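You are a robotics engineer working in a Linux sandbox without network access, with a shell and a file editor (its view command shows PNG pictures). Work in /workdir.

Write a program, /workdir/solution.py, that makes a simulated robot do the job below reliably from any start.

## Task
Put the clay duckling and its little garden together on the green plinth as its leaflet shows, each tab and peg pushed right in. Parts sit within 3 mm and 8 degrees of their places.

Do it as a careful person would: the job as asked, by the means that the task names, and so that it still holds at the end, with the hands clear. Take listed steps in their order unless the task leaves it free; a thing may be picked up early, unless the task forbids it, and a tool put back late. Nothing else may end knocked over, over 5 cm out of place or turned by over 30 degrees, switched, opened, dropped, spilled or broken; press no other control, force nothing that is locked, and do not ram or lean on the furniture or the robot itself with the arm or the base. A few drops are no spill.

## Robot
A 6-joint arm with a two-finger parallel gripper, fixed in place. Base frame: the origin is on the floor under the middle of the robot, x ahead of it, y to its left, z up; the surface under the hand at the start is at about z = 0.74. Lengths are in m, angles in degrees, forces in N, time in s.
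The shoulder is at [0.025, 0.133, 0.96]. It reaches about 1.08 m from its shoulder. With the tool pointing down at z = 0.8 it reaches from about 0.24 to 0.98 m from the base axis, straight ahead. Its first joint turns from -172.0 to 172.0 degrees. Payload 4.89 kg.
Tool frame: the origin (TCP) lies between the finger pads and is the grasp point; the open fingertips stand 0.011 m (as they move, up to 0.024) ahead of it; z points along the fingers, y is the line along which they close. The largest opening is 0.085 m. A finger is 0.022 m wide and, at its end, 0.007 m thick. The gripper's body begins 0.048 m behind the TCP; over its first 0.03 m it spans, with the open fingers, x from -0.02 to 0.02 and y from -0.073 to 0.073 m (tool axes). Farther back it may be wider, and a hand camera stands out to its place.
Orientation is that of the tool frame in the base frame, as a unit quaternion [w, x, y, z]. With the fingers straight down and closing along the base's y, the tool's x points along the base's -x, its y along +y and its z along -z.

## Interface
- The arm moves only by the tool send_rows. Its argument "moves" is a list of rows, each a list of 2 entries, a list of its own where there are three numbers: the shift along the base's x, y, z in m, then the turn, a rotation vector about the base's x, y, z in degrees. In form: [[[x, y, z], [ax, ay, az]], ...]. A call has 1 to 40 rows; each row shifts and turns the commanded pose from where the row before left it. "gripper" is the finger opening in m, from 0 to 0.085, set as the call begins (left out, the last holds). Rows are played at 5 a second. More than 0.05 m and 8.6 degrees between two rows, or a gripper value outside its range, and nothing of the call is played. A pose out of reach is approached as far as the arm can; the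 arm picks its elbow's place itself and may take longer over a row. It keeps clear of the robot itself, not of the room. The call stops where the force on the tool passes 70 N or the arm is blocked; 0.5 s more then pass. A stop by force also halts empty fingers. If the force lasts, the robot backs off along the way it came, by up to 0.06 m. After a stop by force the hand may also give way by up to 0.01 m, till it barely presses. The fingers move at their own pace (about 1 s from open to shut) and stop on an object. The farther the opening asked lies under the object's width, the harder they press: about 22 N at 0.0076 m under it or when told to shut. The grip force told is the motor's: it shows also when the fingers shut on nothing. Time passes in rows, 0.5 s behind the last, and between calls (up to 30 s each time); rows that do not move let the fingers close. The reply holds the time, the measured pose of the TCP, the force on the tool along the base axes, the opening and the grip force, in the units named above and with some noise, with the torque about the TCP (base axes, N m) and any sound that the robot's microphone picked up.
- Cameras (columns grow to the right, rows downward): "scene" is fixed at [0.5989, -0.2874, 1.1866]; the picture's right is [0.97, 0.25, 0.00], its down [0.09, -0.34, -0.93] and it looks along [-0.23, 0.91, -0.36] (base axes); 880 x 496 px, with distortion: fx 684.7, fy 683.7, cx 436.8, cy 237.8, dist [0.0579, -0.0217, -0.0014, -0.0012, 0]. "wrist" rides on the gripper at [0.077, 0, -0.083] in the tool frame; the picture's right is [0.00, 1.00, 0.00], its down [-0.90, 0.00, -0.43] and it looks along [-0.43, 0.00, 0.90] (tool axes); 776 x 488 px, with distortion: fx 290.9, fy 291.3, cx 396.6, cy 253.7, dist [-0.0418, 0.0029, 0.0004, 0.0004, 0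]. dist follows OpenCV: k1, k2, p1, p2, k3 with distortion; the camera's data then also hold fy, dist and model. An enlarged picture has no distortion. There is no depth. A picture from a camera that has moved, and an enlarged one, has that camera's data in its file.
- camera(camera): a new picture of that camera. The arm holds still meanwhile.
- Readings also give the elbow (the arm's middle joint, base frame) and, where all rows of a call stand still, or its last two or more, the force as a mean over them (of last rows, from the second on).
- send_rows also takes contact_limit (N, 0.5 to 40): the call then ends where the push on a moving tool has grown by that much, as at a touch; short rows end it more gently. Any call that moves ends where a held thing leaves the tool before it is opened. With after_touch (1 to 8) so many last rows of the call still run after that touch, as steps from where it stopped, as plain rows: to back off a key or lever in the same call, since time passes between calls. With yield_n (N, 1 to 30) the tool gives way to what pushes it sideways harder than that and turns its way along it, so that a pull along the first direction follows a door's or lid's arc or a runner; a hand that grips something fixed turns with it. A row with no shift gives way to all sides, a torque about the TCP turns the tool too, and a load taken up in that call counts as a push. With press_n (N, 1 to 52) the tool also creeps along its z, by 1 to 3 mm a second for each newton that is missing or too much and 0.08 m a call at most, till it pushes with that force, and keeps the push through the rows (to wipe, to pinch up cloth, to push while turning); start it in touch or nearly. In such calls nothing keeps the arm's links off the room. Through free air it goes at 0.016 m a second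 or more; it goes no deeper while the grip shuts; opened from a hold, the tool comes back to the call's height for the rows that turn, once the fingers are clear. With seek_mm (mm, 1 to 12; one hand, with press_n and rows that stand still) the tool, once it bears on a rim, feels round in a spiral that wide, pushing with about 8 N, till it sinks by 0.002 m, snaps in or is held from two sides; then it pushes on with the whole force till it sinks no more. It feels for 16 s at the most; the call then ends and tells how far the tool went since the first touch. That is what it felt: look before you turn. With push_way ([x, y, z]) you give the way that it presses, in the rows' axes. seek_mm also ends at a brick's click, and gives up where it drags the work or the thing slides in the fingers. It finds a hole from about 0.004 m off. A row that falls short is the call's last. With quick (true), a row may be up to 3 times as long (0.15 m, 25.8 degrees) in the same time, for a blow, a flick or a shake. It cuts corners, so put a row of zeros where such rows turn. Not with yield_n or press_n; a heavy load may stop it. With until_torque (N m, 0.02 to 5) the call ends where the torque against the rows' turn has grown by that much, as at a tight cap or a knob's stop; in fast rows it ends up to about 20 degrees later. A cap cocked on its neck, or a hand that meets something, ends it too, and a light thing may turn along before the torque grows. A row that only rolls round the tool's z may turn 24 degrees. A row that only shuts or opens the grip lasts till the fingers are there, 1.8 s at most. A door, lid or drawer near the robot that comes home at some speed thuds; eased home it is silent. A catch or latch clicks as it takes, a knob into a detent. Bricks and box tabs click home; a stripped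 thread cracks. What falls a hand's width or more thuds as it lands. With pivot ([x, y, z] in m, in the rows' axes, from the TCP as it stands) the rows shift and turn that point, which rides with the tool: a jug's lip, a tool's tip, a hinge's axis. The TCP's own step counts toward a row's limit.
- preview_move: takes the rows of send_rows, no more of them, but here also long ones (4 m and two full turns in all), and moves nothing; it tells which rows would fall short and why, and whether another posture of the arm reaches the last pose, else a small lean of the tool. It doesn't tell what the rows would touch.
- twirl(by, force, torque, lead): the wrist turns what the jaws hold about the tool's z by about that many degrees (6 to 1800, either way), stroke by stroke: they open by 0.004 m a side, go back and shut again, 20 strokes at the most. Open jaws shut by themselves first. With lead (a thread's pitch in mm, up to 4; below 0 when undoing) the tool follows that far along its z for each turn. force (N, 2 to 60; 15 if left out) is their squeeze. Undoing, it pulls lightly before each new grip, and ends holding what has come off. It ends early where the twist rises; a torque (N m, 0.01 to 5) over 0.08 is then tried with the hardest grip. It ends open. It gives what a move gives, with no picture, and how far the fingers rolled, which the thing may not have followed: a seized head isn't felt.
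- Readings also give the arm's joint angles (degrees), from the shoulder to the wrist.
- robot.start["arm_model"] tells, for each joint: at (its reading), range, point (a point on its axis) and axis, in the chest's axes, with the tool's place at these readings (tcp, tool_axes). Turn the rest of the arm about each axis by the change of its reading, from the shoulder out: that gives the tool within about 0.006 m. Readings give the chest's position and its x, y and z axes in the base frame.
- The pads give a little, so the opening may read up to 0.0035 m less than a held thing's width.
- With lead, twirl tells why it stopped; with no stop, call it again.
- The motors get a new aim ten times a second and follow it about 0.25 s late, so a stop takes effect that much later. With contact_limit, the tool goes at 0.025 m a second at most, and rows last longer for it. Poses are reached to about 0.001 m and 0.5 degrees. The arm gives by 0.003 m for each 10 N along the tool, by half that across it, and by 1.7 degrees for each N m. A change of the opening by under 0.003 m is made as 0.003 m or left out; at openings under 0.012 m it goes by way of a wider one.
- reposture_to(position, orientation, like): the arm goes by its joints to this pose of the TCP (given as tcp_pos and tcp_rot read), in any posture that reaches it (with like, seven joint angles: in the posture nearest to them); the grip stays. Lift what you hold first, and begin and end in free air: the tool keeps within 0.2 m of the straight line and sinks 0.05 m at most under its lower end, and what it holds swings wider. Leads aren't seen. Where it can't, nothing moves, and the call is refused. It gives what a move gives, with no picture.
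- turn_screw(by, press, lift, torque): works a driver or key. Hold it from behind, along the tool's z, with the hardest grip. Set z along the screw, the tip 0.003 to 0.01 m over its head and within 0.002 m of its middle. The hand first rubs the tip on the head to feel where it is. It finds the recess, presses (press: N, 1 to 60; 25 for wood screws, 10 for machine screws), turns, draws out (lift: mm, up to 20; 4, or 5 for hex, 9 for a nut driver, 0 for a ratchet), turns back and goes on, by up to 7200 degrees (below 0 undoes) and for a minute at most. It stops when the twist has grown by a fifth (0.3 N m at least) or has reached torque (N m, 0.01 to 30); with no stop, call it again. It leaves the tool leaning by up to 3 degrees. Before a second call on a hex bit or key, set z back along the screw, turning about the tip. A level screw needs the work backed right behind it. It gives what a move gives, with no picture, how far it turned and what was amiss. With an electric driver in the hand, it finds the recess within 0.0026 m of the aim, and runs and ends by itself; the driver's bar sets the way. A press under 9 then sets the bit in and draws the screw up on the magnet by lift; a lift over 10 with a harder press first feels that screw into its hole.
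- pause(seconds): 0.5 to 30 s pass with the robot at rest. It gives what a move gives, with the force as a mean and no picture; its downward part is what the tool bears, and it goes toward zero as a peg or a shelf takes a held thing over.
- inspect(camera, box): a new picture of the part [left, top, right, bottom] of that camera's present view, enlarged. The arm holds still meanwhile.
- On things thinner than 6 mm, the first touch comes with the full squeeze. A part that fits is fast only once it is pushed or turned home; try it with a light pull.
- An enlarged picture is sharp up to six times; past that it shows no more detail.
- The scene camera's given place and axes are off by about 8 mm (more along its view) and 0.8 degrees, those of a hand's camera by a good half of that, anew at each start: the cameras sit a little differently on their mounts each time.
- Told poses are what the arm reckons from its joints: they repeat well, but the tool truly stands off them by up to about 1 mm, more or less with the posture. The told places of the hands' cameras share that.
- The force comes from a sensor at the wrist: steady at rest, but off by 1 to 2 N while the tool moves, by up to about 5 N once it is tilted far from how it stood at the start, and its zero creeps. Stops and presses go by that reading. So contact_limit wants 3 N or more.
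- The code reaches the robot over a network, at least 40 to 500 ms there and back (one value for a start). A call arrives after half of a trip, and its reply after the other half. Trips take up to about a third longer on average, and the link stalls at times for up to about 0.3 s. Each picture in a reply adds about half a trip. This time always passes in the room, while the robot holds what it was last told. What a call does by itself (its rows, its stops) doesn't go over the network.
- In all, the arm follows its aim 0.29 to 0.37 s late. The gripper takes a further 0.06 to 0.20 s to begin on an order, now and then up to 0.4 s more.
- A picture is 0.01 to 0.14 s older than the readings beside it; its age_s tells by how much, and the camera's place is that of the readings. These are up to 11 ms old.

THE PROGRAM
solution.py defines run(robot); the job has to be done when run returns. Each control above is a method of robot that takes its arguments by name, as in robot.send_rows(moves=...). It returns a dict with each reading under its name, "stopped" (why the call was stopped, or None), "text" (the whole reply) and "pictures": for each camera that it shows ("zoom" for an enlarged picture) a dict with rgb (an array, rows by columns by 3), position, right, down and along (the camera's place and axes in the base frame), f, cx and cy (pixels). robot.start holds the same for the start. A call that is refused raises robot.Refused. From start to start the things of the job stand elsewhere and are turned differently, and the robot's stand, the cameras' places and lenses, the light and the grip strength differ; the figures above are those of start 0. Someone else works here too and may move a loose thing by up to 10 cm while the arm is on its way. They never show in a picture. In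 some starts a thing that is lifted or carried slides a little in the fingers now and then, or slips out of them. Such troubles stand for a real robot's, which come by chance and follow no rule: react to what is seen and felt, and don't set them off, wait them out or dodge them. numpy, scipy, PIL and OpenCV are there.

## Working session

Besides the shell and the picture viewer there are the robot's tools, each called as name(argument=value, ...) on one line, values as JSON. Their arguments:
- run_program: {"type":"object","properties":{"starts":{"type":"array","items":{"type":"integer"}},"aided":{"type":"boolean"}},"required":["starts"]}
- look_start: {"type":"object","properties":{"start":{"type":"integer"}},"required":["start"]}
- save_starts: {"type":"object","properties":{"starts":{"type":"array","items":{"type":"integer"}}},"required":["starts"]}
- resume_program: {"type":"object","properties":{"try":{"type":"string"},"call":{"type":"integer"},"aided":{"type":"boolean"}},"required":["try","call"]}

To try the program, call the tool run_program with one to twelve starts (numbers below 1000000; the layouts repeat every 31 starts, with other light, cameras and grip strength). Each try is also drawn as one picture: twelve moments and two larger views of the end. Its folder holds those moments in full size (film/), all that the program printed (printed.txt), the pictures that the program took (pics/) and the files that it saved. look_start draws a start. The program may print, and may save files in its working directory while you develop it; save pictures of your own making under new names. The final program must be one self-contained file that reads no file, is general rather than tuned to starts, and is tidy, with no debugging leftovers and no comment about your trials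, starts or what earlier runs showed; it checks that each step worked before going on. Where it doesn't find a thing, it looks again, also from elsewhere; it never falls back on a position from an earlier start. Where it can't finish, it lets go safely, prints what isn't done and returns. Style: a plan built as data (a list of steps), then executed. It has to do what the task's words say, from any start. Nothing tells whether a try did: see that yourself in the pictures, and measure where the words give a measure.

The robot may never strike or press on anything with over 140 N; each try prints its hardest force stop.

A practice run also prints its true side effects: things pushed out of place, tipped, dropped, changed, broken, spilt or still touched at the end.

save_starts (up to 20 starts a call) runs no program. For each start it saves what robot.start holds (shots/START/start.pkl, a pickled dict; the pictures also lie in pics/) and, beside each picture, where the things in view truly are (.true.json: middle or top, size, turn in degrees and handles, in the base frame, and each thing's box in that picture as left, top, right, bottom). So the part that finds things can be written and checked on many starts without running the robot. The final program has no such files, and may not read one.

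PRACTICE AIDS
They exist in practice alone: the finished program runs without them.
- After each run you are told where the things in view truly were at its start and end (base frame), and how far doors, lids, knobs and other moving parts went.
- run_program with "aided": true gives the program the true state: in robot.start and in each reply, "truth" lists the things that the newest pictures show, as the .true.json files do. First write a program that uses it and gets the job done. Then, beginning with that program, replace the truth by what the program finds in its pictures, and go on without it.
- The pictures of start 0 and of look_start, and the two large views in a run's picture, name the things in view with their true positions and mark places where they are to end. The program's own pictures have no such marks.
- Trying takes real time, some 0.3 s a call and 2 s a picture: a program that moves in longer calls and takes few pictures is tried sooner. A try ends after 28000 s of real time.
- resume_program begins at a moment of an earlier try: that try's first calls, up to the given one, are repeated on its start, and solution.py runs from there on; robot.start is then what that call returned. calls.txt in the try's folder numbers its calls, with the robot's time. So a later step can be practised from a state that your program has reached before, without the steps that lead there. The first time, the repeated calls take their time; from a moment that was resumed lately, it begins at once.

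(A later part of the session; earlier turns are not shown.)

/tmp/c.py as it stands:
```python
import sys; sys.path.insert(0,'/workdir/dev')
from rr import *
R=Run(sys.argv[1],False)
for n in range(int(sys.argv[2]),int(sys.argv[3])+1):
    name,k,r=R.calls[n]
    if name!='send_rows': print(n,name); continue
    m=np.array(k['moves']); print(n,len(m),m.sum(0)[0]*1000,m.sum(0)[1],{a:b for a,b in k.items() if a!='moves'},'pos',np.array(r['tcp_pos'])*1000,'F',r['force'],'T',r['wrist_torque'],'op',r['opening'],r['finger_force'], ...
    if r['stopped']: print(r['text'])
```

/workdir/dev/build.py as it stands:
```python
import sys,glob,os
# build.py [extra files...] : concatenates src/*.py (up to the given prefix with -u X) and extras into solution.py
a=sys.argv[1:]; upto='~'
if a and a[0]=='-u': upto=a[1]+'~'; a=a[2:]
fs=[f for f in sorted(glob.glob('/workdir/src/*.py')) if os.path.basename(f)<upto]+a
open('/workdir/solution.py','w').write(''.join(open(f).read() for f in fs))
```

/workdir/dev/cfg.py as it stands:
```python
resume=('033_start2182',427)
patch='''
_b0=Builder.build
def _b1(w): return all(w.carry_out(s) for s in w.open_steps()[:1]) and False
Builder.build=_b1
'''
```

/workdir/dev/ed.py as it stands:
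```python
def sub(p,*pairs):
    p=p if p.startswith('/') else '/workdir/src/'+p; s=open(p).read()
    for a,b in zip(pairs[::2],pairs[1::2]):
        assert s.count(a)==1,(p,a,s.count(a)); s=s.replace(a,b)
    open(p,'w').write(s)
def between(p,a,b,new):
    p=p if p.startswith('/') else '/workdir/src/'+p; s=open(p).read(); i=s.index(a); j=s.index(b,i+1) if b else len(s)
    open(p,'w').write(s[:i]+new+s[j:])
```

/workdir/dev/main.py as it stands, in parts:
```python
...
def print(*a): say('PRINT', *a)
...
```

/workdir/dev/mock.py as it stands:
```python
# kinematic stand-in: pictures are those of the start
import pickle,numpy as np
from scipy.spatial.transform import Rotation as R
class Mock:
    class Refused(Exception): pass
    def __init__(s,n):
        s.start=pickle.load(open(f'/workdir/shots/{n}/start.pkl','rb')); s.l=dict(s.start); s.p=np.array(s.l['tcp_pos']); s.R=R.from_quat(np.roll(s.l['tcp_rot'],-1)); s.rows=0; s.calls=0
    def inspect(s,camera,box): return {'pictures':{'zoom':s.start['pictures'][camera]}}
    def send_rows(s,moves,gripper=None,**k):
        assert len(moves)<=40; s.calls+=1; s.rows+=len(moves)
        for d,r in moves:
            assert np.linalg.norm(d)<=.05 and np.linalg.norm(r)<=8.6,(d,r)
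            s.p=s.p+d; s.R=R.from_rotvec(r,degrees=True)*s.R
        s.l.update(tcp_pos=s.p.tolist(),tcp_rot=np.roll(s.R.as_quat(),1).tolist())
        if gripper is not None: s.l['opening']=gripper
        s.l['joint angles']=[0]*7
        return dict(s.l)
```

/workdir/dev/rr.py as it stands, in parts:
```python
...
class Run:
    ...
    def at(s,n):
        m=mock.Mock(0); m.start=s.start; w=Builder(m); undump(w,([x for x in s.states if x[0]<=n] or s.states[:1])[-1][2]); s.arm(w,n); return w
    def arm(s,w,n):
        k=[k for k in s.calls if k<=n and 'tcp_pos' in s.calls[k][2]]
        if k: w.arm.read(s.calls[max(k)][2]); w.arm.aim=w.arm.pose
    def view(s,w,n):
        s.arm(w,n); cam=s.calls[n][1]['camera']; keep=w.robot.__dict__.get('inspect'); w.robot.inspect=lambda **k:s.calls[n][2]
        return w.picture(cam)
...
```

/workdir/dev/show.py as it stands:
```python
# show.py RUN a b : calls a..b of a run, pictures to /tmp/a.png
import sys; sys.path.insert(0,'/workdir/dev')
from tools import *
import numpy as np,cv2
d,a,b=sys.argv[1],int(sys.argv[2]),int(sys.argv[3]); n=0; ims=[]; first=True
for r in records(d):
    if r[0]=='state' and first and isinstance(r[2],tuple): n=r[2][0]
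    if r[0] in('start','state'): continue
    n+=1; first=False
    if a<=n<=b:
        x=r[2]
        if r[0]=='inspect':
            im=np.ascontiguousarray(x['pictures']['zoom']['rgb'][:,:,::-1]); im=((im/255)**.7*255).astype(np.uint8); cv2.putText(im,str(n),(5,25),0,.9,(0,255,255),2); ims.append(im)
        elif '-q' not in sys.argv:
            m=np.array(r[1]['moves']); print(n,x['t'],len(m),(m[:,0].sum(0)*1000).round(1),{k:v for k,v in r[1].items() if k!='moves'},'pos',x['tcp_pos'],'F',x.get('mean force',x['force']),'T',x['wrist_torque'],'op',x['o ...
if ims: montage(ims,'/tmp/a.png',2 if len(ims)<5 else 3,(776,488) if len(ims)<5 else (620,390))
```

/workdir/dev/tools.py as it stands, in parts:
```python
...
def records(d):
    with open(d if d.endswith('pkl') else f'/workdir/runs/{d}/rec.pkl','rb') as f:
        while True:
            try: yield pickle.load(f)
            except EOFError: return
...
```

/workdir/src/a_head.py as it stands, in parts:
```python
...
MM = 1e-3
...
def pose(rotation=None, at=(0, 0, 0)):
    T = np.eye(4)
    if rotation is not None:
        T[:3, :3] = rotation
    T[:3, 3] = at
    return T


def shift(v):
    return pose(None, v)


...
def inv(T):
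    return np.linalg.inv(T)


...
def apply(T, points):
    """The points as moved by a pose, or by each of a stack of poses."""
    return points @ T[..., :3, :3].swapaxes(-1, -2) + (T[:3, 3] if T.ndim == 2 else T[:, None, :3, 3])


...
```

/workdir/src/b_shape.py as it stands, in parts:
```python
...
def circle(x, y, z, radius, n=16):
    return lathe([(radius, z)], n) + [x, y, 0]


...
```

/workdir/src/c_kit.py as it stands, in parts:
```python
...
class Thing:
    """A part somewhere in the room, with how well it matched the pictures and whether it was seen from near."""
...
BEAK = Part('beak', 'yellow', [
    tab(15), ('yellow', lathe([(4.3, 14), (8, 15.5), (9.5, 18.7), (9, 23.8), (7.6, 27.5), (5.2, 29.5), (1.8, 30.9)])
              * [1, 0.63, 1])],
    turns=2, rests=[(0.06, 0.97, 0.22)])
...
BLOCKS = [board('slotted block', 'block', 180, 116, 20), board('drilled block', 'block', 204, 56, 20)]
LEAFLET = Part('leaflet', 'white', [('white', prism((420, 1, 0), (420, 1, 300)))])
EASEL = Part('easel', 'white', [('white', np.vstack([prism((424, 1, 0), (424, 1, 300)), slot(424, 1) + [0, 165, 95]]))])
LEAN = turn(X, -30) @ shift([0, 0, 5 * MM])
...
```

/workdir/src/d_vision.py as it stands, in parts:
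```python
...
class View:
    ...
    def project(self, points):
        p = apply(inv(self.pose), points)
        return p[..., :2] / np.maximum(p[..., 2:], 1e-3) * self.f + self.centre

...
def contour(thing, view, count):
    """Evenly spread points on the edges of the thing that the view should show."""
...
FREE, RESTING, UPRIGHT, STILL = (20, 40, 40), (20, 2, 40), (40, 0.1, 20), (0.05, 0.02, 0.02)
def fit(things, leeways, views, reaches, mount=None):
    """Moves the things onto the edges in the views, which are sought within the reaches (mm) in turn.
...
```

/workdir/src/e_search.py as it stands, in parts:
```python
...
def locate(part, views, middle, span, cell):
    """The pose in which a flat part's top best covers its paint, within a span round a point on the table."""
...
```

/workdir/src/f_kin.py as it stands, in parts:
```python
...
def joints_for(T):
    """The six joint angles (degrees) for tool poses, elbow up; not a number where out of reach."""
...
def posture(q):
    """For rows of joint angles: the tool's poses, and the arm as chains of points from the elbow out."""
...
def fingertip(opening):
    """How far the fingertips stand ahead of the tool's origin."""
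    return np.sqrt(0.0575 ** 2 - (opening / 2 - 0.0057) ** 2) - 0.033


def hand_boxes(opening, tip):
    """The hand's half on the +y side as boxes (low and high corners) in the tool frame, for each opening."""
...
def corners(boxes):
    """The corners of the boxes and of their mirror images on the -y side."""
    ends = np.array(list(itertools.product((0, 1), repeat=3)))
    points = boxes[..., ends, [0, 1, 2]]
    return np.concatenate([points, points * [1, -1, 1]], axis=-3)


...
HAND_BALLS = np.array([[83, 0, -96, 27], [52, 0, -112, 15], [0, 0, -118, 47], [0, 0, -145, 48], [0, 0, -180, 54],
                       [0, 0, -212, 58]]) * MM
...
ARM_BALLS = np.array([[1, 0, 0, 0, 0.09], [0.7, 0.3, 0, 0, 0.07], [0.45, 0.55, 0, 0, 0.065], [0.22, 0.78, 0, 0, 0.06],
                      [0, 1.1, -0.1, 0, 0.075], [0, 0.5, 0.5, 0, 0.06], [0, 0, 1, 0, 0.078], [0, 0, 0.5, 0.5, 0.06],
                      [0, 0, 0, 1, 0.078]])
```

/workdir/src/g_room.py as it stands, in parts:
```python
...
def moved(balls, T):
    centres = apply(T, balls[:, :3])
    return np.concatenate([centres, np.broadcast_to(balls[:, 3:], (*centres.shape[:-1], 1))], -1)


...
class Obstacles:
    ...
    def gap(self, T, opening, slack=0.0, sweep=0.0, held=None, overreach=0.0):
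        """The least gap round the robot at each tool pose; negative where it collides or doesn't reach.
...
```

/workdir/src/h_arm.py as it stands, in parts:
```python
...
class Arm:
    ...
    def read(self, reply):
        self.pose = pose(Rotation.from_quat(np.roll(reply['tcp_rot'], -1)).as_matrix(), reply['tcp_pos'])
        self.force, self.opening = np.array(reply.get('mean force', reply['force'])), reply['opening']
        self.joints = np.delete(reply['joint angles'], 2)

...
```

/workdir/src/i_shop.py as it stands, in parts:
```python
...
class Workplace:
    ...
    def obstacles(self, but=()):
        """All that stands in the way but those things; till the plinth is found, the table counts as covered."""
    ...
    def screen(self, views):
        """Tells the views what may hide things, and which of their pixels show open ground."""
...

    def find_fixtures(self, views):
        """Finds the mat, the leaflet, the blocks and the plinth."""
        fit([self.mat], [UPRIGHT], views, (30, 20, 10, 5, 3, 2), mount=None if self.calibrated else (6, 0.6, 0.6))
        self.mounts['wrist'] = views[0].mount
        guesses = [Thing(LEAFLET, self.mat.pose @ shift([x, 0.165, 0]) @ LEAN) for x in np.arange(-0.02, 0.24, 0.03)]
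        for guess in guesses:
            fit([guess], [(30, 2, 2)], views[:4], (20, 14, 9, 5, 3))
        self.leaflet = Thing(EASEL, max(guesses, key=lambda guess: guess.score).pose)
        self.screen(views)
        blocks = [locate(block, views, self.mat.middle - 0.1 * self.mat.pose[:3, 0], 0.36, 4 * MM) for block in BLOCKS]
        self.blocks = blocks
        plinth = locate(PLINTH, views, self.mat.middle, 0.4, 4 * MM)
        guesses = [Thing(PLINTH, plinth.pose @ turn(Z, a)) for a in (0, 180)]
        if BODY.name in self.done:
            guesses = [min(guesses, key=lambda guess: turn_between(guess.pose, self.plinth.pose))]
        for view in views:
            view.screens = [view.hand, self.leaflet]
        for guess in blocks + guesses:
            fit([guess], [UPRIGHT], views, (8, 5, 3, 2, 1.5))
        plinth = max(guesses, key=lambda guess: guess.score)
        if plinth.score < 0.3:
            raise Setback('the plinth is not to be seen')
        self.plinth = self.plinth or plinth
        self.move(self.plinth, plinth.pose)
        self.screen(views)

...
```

```bash
cd /workdir && python3 /tmp/c.py 033_start2171 668 671 | cut -c1-250 | grep -v "^[a-z]"; python3 /tmp/c.py 033_start2175 635 638 | cut -c1-250| grep -v "^[a-z]"; python3 dev/show.py 033_start2171 665 669 -q; cp /tmp/a.png /tmp/a1.png;  python3 dev/show.py 033_start2175 632 636 -q; python3 -c "
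from PIL import Image
a=Image.open('/tmp/a1.png');b=Image.open('/tmp/a.png');c=Image.new('RGB',(max(a.width,b.width),a.height+b.height));c.paste(a,(0,0));c.paste(b,(0,a.height));c.save('/tmp/a.png');print(c.size)"
```

```text
668 17 [ 21.47 -23.85 -61.63] [ 35.73 -19.02 -67.29] {'gripper': np.float64(0.02796516069343659)} pos [ 845.2 -511.2  800.3] F [-0.2, 0.0, 0.9] T [0.02, 0.01, 0.03] op 0.0281 0.1 None None
669 inspect
670 11 [  8.44  -0.04 -32.34] [ 0.07 -0.02  0.01] {'contact_limit': 4} pos [ 846.1 -511.   796.6] F [0.0, -0.7, 0.1] T [0.07, 0.01, 0.03] op 0.0281 0.0 stopped in row 3: the force on the tool changed by as much as was asked; the commanded pose now li
671 3 [-0.73  0.02  3.74] [ 0.05 -0.03  0.01] {} pos [ 845.2 -511.2  801. ] F [0.3, -0.5, -0.2] T [0.05, 0.06, 0.03] op 0.0281 0.1 None None
635 21 [-59.68 -31.44 -46.2 ] [29.81  0.73 92.4 ] {'gripper': np.float64(0.027875169271048553)} pos [218.  673.1 800.3] F [-0.5, -1.0, 0.6] T [0.15, -0.08, 0.02] op 0.0279 0.0 None None
636 inspect
637 11 [ -1.38  -4.1  -33.31] [-0.05 -0.04  0.02] {'contact_limit': 4} pos [217.3 671.4 784.9] F [-0.3, -0.6, 1.5] T [0.16, -0.1, 0.01] op 0.0279 0.6 stopped in row 6: the force on the tool changed by as much as was asked; the commanded pose now lies
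638 6 [ 0.68  1.69 15.18] [-0.11 -0.09  0.05] {} pos [218.  672.8 800.5] F [-0.5, -1.3, 0.8] T [0.21, -0.06, 0.01] op 0.0279 0.1 None None
(1552, 1952)
```

View /tmp/a.png

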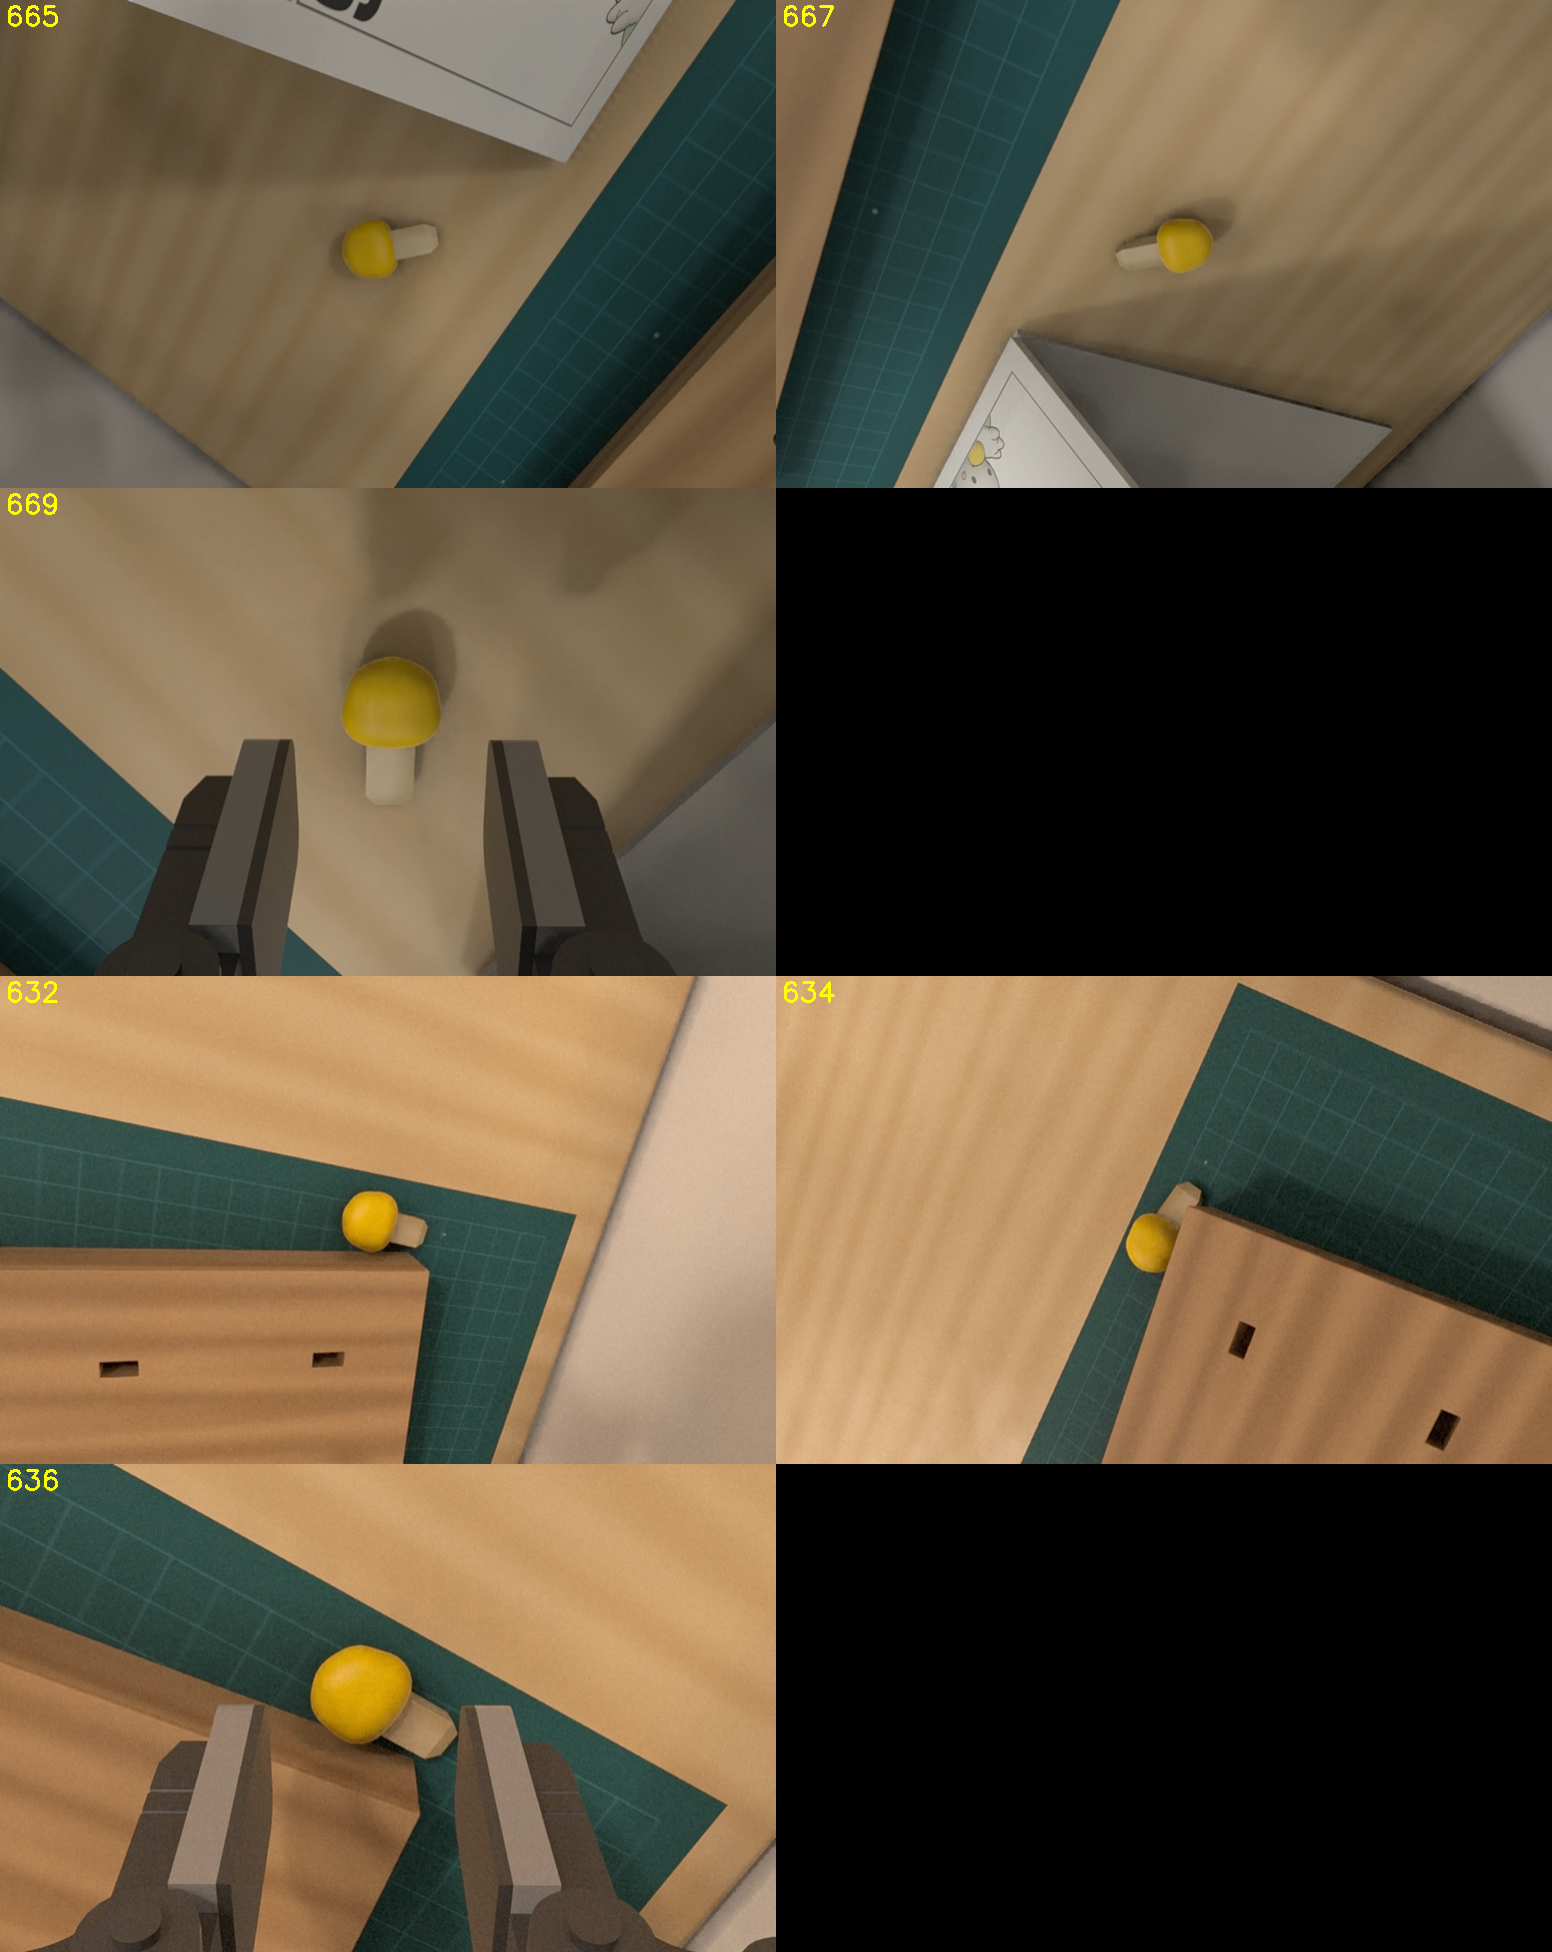

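```bash
cd /workdir && cat > /tmp/f3.py <<'EOF'
import sys; sys.path.insert(0,'/workdir/dev')
from rr import *
R=Run('033_start2171')
for n in (670,678,686):
    w=R.at(n); T=w.arm.pose; op=np.array([w.arm.opening]); L=inv(w.leaflet.pose)
    print(n,R.calls[n][2]['text'].splitlines()[-1][:300]); print('gap',w.obstacles([t for t in w.loose if t.part is BEAK]).gap(T[None],op)*1000)
    pts=apply(L@T,corners(hand_boxes(op,fingertip(op)))[0].reshape(-1,3)).reshape(-1,8,3)*1000
    print(' boxes maxx',pts[...,0].max(1).round())
    q=joints_for(T[None]); arm=np.c_[(ARM_BALLS[:,:4]@posture(q)[1])[0],ARM_BALLS[:,4]]; B=np.vstack([moved(HAND_BALLS,T),arm])
    print((moved(B,L)*1000).round()[[0,1,2,3,4,5,10,11,12,13,14]]); print('mat',(moved(B,inv(w.mat.pose))*1000).round()[[0,5,10,11,12,13,14]])
w=R.at(667); v=R.view(w,667); im=np.clip(v.rgb,0,255).astype(np.uint8).copy()
c=contour(w.leaflet,v,3000)
for p in v.project(apply(w.leaflet.pose,c.points)): cv2.circle(im,tuple(int(x) for x in p),1,(255,0,0),-1)
from PIL import Image; Image.fromarray(im).save('/tmp/a.png')
print((inv(w.mat.pose)@w.leaflet.pose)[:3,3])
EOF
python3 /tmp/f3.py
```

```text
670 stopped in row 3: the force on the tool changed by as much as was asked; the commanded pose now lies on the row's line, as far along as the tool got
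gap [25.]
 boxes maxx [-412. -410. -391. -379. -363. -394. -358. -354. -437. -439. -429. -422. -405. -409. -372. -403.]
[[-477.  -25.  174.   27.]
 [-453.  -50.  169.   15.]
 [-416.  -78.  144.   47.]
 [-411.  -95.  164.   48.]
 [-405. -118.  191.   54.]
 [-399. -138.  215.   58.]
 [-244. -231.  174.   75.]
 [-325. -232.  173.   60.]
 [-392. -233.  172.   78.]
 [-393. -195.  204.   60.]
 [-394. -157.  237.   78.]]
mat [[-245.  231.  171.   27.]
 [-168.  153.  262.   58.]
 [ -13.   52.  272.   75.]
 [ -93.   51.  272.   60.]
 [-160.   49.  272.   78.]
 [-161.   98.  282.   60.]
 [-162.  148.  291.   78.]]
678 stopped in row 7: the force on the tool changed by as much as was asked; the commanded pose now lies on the row's line, as far along as the tool got
gap [16.18]
 boxes maxx [-415. -413. -394. -382. -365. -397. -360. -356. -440. -442. -432. -425. -408. -412. -375. -406.]
[[-479.  -15.  163.   27.]
 [-455.  -39.  157.   15.]
 [-418.  -67.  132.   47.]
 [-413.  -85.  152.   48.]
 [-407. -107.  178.   54.]
 [-401. -127.  202.   58.]
 [-246. -220.  161.   75.]
 [-326. -221.  160.   60.]
 [-393. -222.  159.   78.]
 [-394. -185.  192.   60.]
 [-396. -147.  225.   78.]]
mat [[-248.  235.  156.   27.]
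 [-170.  156.  246.   58.]
 [ -15.   56.  256.   75.]
 [ -95.   54.  256.   60.]
 [-162.   53.  256.   78.]
 [-163.  102.  266.   60.]
 [-164.  151.  275.   78.]]
686 stopped in row 11: the force on the tool changed by as much as was asked; the commanded pose now lies on the row's line, as far along as the tool got
gap [5.68]
 boxes maxx [-417. -415. -396. -384. -368. -399. -362. -359. -442. -443. -434. -427. -410. -414. -377. -408.]
[[-482.   -9.  154.   27.]
 [-458.  -33.  148.   15.]
 [-421.  -61.  124.   47.]
 [-416.  -79.  144.   48.]
 [-410. -101.  170.   54.]
 [-404. -121.  194.   58.]
 [-249. -213.  153.   75.]
 [-329. -215.  152.   60.]
 [-396. -216.  151.   78.]
 [-397. -178.  183.   60.]
 [-398. -141.  216.   78.]]
mat [[-250.  235.  145.   27.]
 [-172.  157.  236.   58.]
 [ -17.   57.  245.   75.]
 [ -98.   55.  245.   60.]
 [-165.   54.  245.   78.]
 [-166.  103.  255.   60.]
 [-167.  152.  265.   78.]]
[0.23 0.17 0.01]
```

```bash
cd /workdir && cat > /tmp/f4.py <<'EOF'
import sys,glob; sys.path.insert(0,'/workdir/dev')
from rr import *
import pickle
for d in sorted(glob.glob('/workdir/runs/03[03]_start*/rec.pkl'))+sorted(glob.glob('/workdir/runs/01[79]_start*/rec.pkl')):
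    d=d.split('/')[-2]; out=[]
    for r in records(d):
        if r[0]=='state' and r[1]=='survey':
            s=r[2][1]; out.append(((inv(s['mat'][1])@s['leaflet'][1])[:2,3]*1000).round().tolist())
    print(d,int(d.split('start')[1])%31,out,flush=True)
EOF
python3 /tmp/f4.py
```

```text
030_start1005 13 [[25.0, 171.0], [22.0, 170.0]]
030_start1073 19 [[44.0, 157.0]]
030_start1197 19 [[46.0, 174.0], [50.0, 163.0]]
030_start125 1 [[54.0, 158.0], [50.0, 163.0]]
030_start143 19 [[55.0, 165.0]]
030_start19 19 [[46.0, 159.0], [49.0, 163.0]]
030_start21 21 [[51.0, 158.0]]
030_start24 24 [[50.0, 157.0], [50.0, 162.0], [51.0, 167.0], [50.0, 163.0], [50.0, 164.0], [50.0, 163.0], [49.0, 168.0]]
030_start26 26 [[55.0, 168.0], [56.0, 168.0], [56.0, 169.0], [56.0, 168.0], [56.0, 169.0], [56.0, 169.0], [56.0, 169.0], [56.0, 169.0], [56.0, 169.0], [56.0, 169.0], [56.0, 169.0], [56.0, 169.0], [56.0, 169.0], [56.0, 171.0], [56.0, 169.0], [56.0, 169.0], [56.0, 169.0], [56.0, 169.0], [60.0, 173.0], [56.0, 169.0], [56.0, 169.0], [56.0, 169.0], [56.0, 169.0], [56.0, 169.0], [56.0, 171.0], [56.0, 169.0], [56.0, 169.0], [56.0, 169.0], [56.0, 169.0], [56.0, 169.0], [56.0, 169.0]]
030_start50 19 [[50.0, 163.0], [50.0, 163.0]]
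030_start52 21 [[49.0, 161.0]]
030_start81 19 [[45.0, 164.0]]
033_start2171 1 [[50.0, 163.0], [231.0, 166.0]]
033_start2173 3 [[34.0, 168.0], [11.0, 168.0]]
033_start2175 5 [[50.0, 163.0]]
033_start2178 8 [[41.0, 164.0]]
033_start2179 9 [[50.0, 163.0], [230.0, 163.0]]
033_start2182 12 [[50.0, 163.0], [50.0, 162.0], [231.0, 164.0]]
033_start2183 13 [[23.0, 170.0], [23.0, 170.0]]
033_start2184 14 [[61.0, 170.0]]
033_start2189 19 [[50.0, 163.0]]
033_start2191 21 [[50.0, 163.0]]
033_start2194 24 [[50.0, 163.0]]
033_start2196 26 [[56.0, 169.0]]
017_start1 1 [[56.0, 163.0], [50.0, 163.0], [50.0, 166.0]]
017_start10 10 [[59.0, 173.0], [64.0, 170.0], [65.0, 170.0]]
017_start12 12 [[53.0, 162.0], [50.0, 163.0]]
017_start13 13 [[23.0, 173.0], [22.0, 170.0], [22.0, 170.0], [22.0, 171.0]]
017_start14 14 [[65.0, 169.0]]
017_start2 2 [[83.0, 149.0], [88.0, 167.0], [85.0, 149.0]]
017_start3 3 [[33.0, 167.0], [34.0, 168.0]]
017_start4 4 [[41.0, 161.0], [50.0, 163.0]]
017_start5 5 [[48.0, 156.0], [50.0, 164.0], [50.0, 164.0], [50.0, 163.0], [231.0, 166.0], [50.0, 163.0], [50.0, 163.0], [51.0, 167.0], [50.0, 163.0], [50.0, 167.0], [50.0, 163.0], [50.0, 165.0], [51.0, 168.0], [50.0, 163.0], [50.0, 163.0], [46.0, 168.0], [50.0, 163.0], [50.0, 163.0], [58.0, 171.0]]
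017_start6 6 [[65.0, 166.0], [60.0, 166.0], [60.0, 166.0]]
017_start7 7 [[48.0, 168.0]]
017_start9 9 [[48.0, 164.0]]
019_start32 1 [[52.0, 165.0], [50.0, 163.0], [50.0, 163.0], [50.0, 165.0]]
019_start33 2 [[87.0, 145.0]]
019_start34 3 [[37.0, 172.0], [34.0, 168.0]]
019_start37 6 [[56.0, 162.0], [60.0, 167.0]]
019_start39 8 [[38.0, 170.0], [41.0, 164.0], [41.0, 164.0], [40.0, 164.0], [41.0, 164.0]]
019_start40 9 [[49.0, 162.0], [51.0, 167.0]]
019_start41 10 [[67.0, 171.0], [64.0, 170.0]]
019_start42 11 [[51.0, 163.0]]
019_start43 12 [[44.0, 159.0]]
019_start44 13 [[28.0, 171.0], [22.0, 170.0], [23.0, 170.0]]
019_start45 14 [[60.0, 171.0]]
019_start46 15 [[40.0, 167.0], [36.0, 167.0]]
```

View /workdir/runs/033_start2171/film.png

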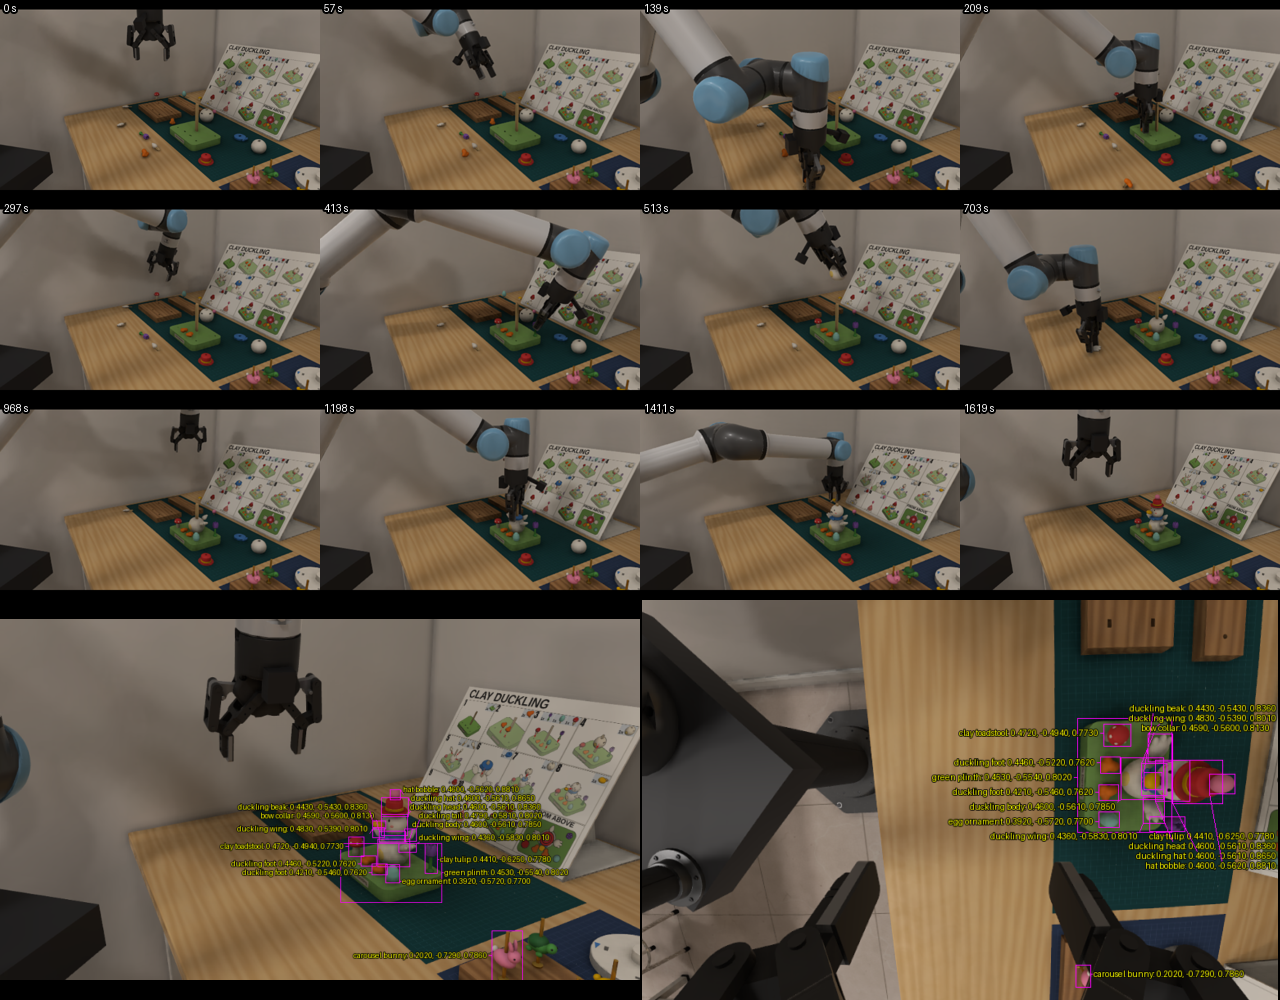

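```bash
cd /workdir && cat > /tmp/f5.py <<'EOF'
import sys,glob; sys.path.insert(0,'/workdir/dev')
from rr import *
from PIL import Image
ims=[]
for d,i in (('033_start2171',1),('033_start2179',1),('033_start2173',1),('033_start2182',1),('033_start2182',2)):
    R=Run(d); n=[s[0] for s in R.states if s[1]=='survey'][i]
    w=R.at(n); ins=[k for k in range(n-16,n+1) if k in R.calls and R.calls[k][0]=='inspect'][-6:]
    w.loose=[]; w.leaflet=None; views=[R.view(w,k) for k in ins]
    for vs in (views[:4],views):
        guesses = [Thing(LEAFLET, w.mat.pose @ shift([x, 0.165, 0]) @ LEAN) for x in np.arange(-0.02, 0.24, 0.03)]
        for g in guesses: fit([g], [(30, 2, 2)], vs, (20, 14, 9, 5, 3))
        print(d,' | '.join(f"{(inv(w.mat.pose)@g.pose)[0,3]*1000:.0f} s{g.score:.2f} e{g.evidence*1000:.0f}" for g in guesses))
    if d=='033_start2171':
        for v in views:
            im=np.clip(v.rgb,0,255).astype(np.uint8).copy()
            for g,col in ((guesses[2],(255,0,0)),(guesses[-1],(0,0,255))):
                for p in contour(g,v,600).pixels: cv2.circle(im,tuple(int(x) for x in p),1,col,-1)
            ims.append(im)
Image.fromarray(np.vstack([np.hstack(ims[k:k+2]) for k in (0,2,4)])).save('/tmp/a.png')
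EOF
python3 /tmp/f5.py
```

```text
033_start2171 -24 s0.35 e144 | 16 s0.35 e159 | 50 s0.97 e1983 | 50 s0.97 e1984 | 107 s0.31 e17 | 121 s0.30 e11 | 159 s0.42 e395 | 192 s0.23 e-209 | 223 s0.40 e305
033_start2171 -23 s0.37 e290 | 18 s0.37 e290 | 50 s0.96 e3023 | 50 s0.95 e3023 | 111 s0.34 e162 | 121 s0.34 e186 | 158 s0.51 e897 | 192 s0.25 e-205 | 223 s0.31 e59
033_start2179 -18 s0.37 e207 | 16 s0.42 e324 | 50 s0.98 e1789 | 50 s0.98 e1788 | 104 s0.36 e176 | 121 s0.36 e188 | 158 s0.51 e618 | 192 s0.30 e-10 | 229 s0.54 e584
033_start2179 -22 s0.39 e383 | 16 s0.43 e511 | 50 s0.98 e2518 | 50 s0.98 e2518 | 105 s0.39 e335 | 121 s0.40 e383 | 158 s0.59 e1141 | 192 s0.29 e-36 | 227 s0.48 e527
033_start2173 -21 s0.35 e197 | 34 s0.91 e2245 | 34 s0.91 e2243 | 69 s0.41 e383 | 103 s0.41 e396 | 141 s0.56 e851 | 145 s0.56 e842 | 198 s0.39 e276 | 208 s0.40 e278
033_start2173 -22 s0.34 e178 | 34 s0.91 e2324 | 34 s0.91 e2319 | 69 s0.41 e385 | 103 s0.41 e396 | 141 s0.56 e851 | 145 s0.56 e842 | 198 s0.39 e276 | 208 s0.40 e278
033_start2182 -23 s0.43 e359 | 20 s0.45 e413 | 50 s0.90 e1742 | 50 s0.90 e1742 | 104 s0.37 e197 | 120 s0.34 e127 | 159 s0.42 e371 | 191 s0.26 e-107 | 225 s0.36 e195
033_start2182 -23 s0.43 e562 | 20 s0.47 e683 | 50 s0.92 e2540 | 50 s0.92 e2543 | 104 s0.40 e406 | 121 s0.38 e354 | 158 s0.43 e578 | 192 s0.27 e-127 | 224 s0.33 e153
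033_start2182 -23 s0.31 e26 | 20 s0.36 e191 | 50 s0.88 e1577 | 50 s0.88 e1581 | 103 s0.43 e342 | 121 s0.43 e349 | 157 s0.53 e651 | 194 s0.32 e50 | 228 s0.39 e297
033_start2182 -23 s0.29 e-19 | 20 s0.36 e184 | 50 s0.88 e1675 | 50 s0.88 e1671 | 103 s0.43 e341 | 121 s0.43 e349 | 157 s0.53 e651 | 194 s0.32 e50 | 228 s0.39 e297
```

View /tmp/a.png

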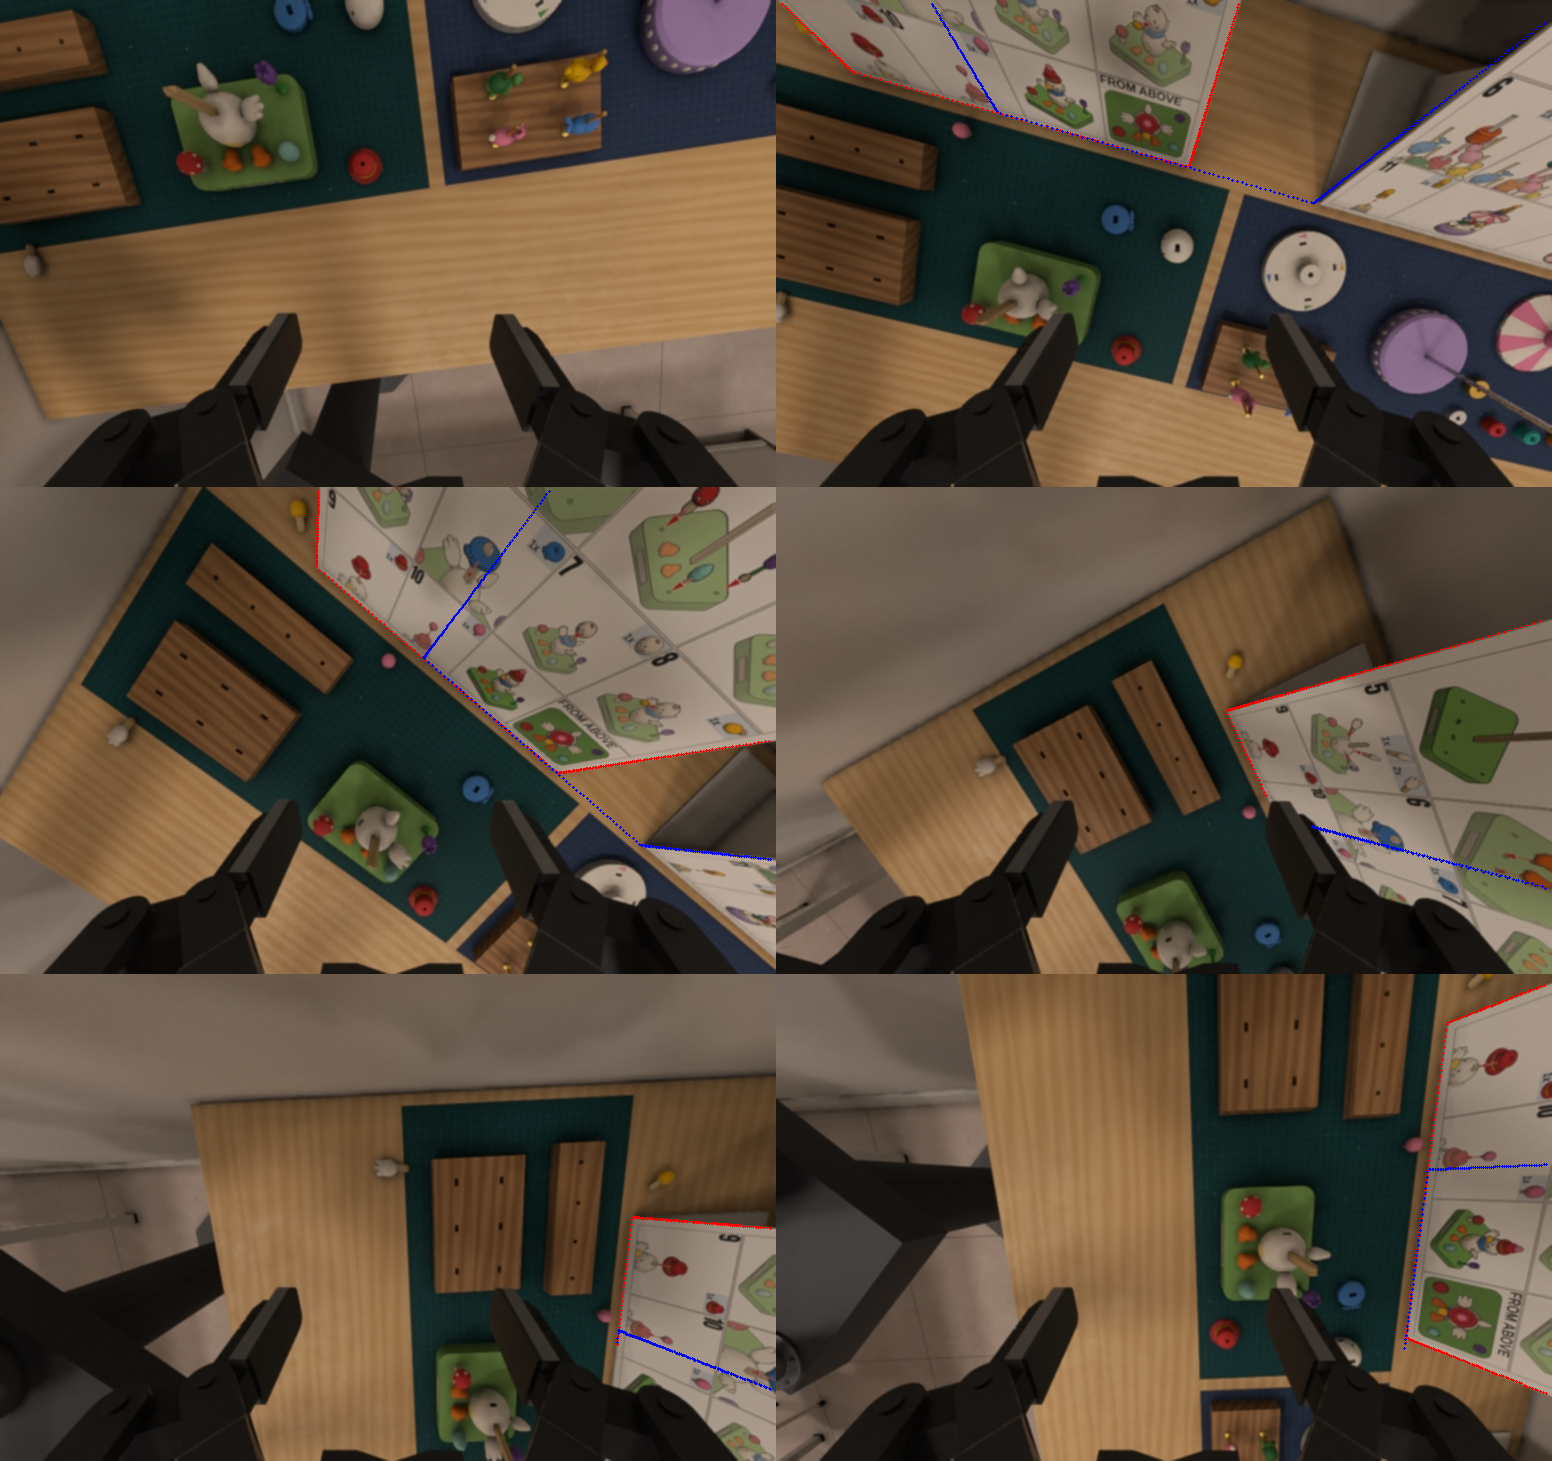

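```bash
cd /workdir && python3 - <<'EOF'
exec(open('/workdir/dev/ed.py').read())
sub('i_shop.py','''        self.mounts['wrist'] = views[0].mount
        guesses = [Thing(LEAFLET,''','''        self.mounts['wrist'], self.leaflet = views[0].mount, None
        self.screen(views)
        guesses = [Thing(LEAFLET,''',
'''        blocks = [locate(block, views, self.mat.middle - 0.1 * self.mat.pose[:3, 0], 0.36, 4 * MM) for block in BLOCKS]
        self.blocks = blocks
''','''        left = self.mat.middle - 0.1 * self.mat.pose[:3, 0]
        self.blocks = [locate(block, views, left, 0.36, 4 * MM) for block in BLOCKS]
''',
"for guess in blocks + guesses:","for guess in self.blocks + guesses:")
EOF
python3 dev/build.py dev/harness.py dev/main.py
cat > /tmp/f6.py <<'EOF'
import sys,glob; sys.path.insert(0,'/workdir/dev')
from rr import *
for d in ('033_start2171','033_start2179','033_start2173','033_start2182','033_start2183','030_start24','030_start125'):
    R=Run(d); sv=[s[0] for s in R.states if s[1]=='survey']
    for n in sv[1:4]:
        w=R.at(n-1); ins=[k for k in range(n-16,n+1) if k in R.calls and R.calls[k][0]=='inspect'][-6:]
        views=[R.view(w,k) for k in ins]; w.loose=[]; w.find_fixtures(views)
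        print(d,n,((inv(w.mat.pose)@w.leaflet.pose)[:3,3]*1000).round(1),[(((inv(w.mat.pose)@b.pose)[:2,3]*1000).round(),round(b.score,2)) for b in w.blocks],round(w.mat.score,2),flush=True)
EOF
python3 /tmp/f6.py
```

```text
033_start2171 505 [ 50.3 162.7   5.7] [(array([-160.,  -55.]), np.float64(0.8)), (array([-160.,   75.]), np.float64(0.82))] 0.91
033_start2179 478 [ 50.  163.    4.8] [(array([-170., -125.]), np.float64(0.79)), (array([-160.,   75.]), np.float64(0.92))] 0.95
033_start2173 545 [ 33.5 168.    5.1] [(array([-160.,  -55.]), np.float64(0.78)), (array([-160.,   75.]), np.float64(0.8))] 0.91
033_start2182 474 [ 50.3 162.5   5.9] [(array([-160.,  -55.]), np.float64(0.65)), (array([-160.,   75.]), np.float64(0.68))] 0.86
033_start2182 698 [ 49.9 162.9   4.6] [(array([-163.,  -54.]), np.float64(0.64)), (array([-160.,   75.]), np.float64(0.64))] 0.83
033_start2183 103 [ 22.5 170.    5.9] [(array([-160.,  -55.]), np.float64(0.8)), (array([-160.,   75.]), np.float64(0.78))] 0.86
030_start24 69 [ 49.9 162.8   5. ] [(array([-160.,  -55.]), np.float64(0.83)), (array([-160.,   75.]), np.float64(0.86))] 0.93
030_start24 129 [ 50.3 163.    4.6] [(array([-160.,  -55.]), np.float64(0.84)), (array([-160.,   75.]), np.float64(0.87))] 0.95
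030_start24 197 [ 50.3 162.8   5.3] [(array([-160.,  -55.]), np.float64(0.87)), (array([-160.,   75.]), np.float64(0.88))] 0.95
030_start125 404 [ 50.1 162.4   7. ] [(array([-160.,  -55.]), np.float64(0.82)), (array([-160.,   75.]), np.float64(0.85))] 0.92
```

```bash
cd /workdir && python3 - <<'EOF'
exec(open('/workdir/dev/ed.py').read())
s=open('src/i_shop.py').read()
a=s.index("    def find_fixtures(self, views):"); b=s.index("        left = self.mat.middle")
s=s[:a]+'''    def find_leaflet(self, views):
        """Finds the leaflet, which stands somewhere along the mat's far edge."""
        for view in views:
            view.screens = [view.hand]
        guesses = [Thing(LEAFLET, self.mat.pose @ shift([x, 0.165, 0]) @ LEAN) for x in np.arange(-0.02, 0.24, 0.03)]
        for guess in guesses:
            fit([guess], [(30, 2, 2)], views, (20, 14, 9, 5, 3))
        self.leaflet = Thing(EASEL, max(guesses, key=lambda guess: guess.score).pose)
        self.screen(views)

    def find_fixtures(self, views):
        """Finds the mat, the leaflet, the blocks and the plinth."""
        fit([self.mat], [UPRIGHT], views, (30, 20, 10, 5, 3, 2), mount=None if self.calibrated else (6, 0.6, 0.6))
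        self.mounts['wrist'] = views[0].mount
        self.find_leaflet(views)
'''+s[b:]
open('src/i_shop.py','w').write(s)
EOF
echo > dev/cfg.py; python3 dev/build.py dev/harness.py dev/main.py; python3 /tmp/f6.py | head -4
```

```text
033_start2171 505 [ 50.2 162.7   5.3] [(array([-160.,  -55.]), np.float64(0.8)), (array([-160.,   75.]), np.float64(0.82))] 0.91
033_start2179 478 [ 50.  163.    4.7] [(array([-170., -125.]), np.float64(0.79)), (array([-160.,   75.]), np.float64(0.92))] 0.95
033_start2173 545 [ 33.5 167.9   5.1] [(array([-160.,  -55.]), np.float64(0.78)), (array([-160.,   75.]), np.float64(0.8))] 0.91
033_start2182 474 [ 50.2 162.5   5.7] [(array([-160.,  -55.]), np.float64(0.65)), (array([-160.,   75.]), np.float64(0.68))] 0.86
Traceback (most recent call last):
  File "/tmp/f6.py", line 8, in <module>
    print(d,n,((inv(w.mat.pose)@w.leaflet.pose)[:3,3]*1000).round(1),[(((inv(w.mat.pose)@b.pose)[:2,3]*1000).round(),round(b.score,2)) for b in w.blocks],round(w.mat.score,2),flush=True)
    ~~~~~^^^^^^^^^^^^^^^^^^^^^^^^^^^^^^^^^^^^^^^^^^^^^^^^^^^^^^^^^^^^^^^^^^^^^^^^^^^^^^^^^^^^^^^^^^^^^^^^^^^^^^^^^^^^^^^^^^^^^^^^^^^^^^^^^^^^^^^^^^^^^^^^^^^^^^^^^^^^^^^^^^^^^^^^^^^^^^^^^
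BrokenPipeError: [Errno 32] Broken pipe
Exception ignored on flushing sys.stdout:
BrokenPipeError: [Errno 32] Broken pipe
```

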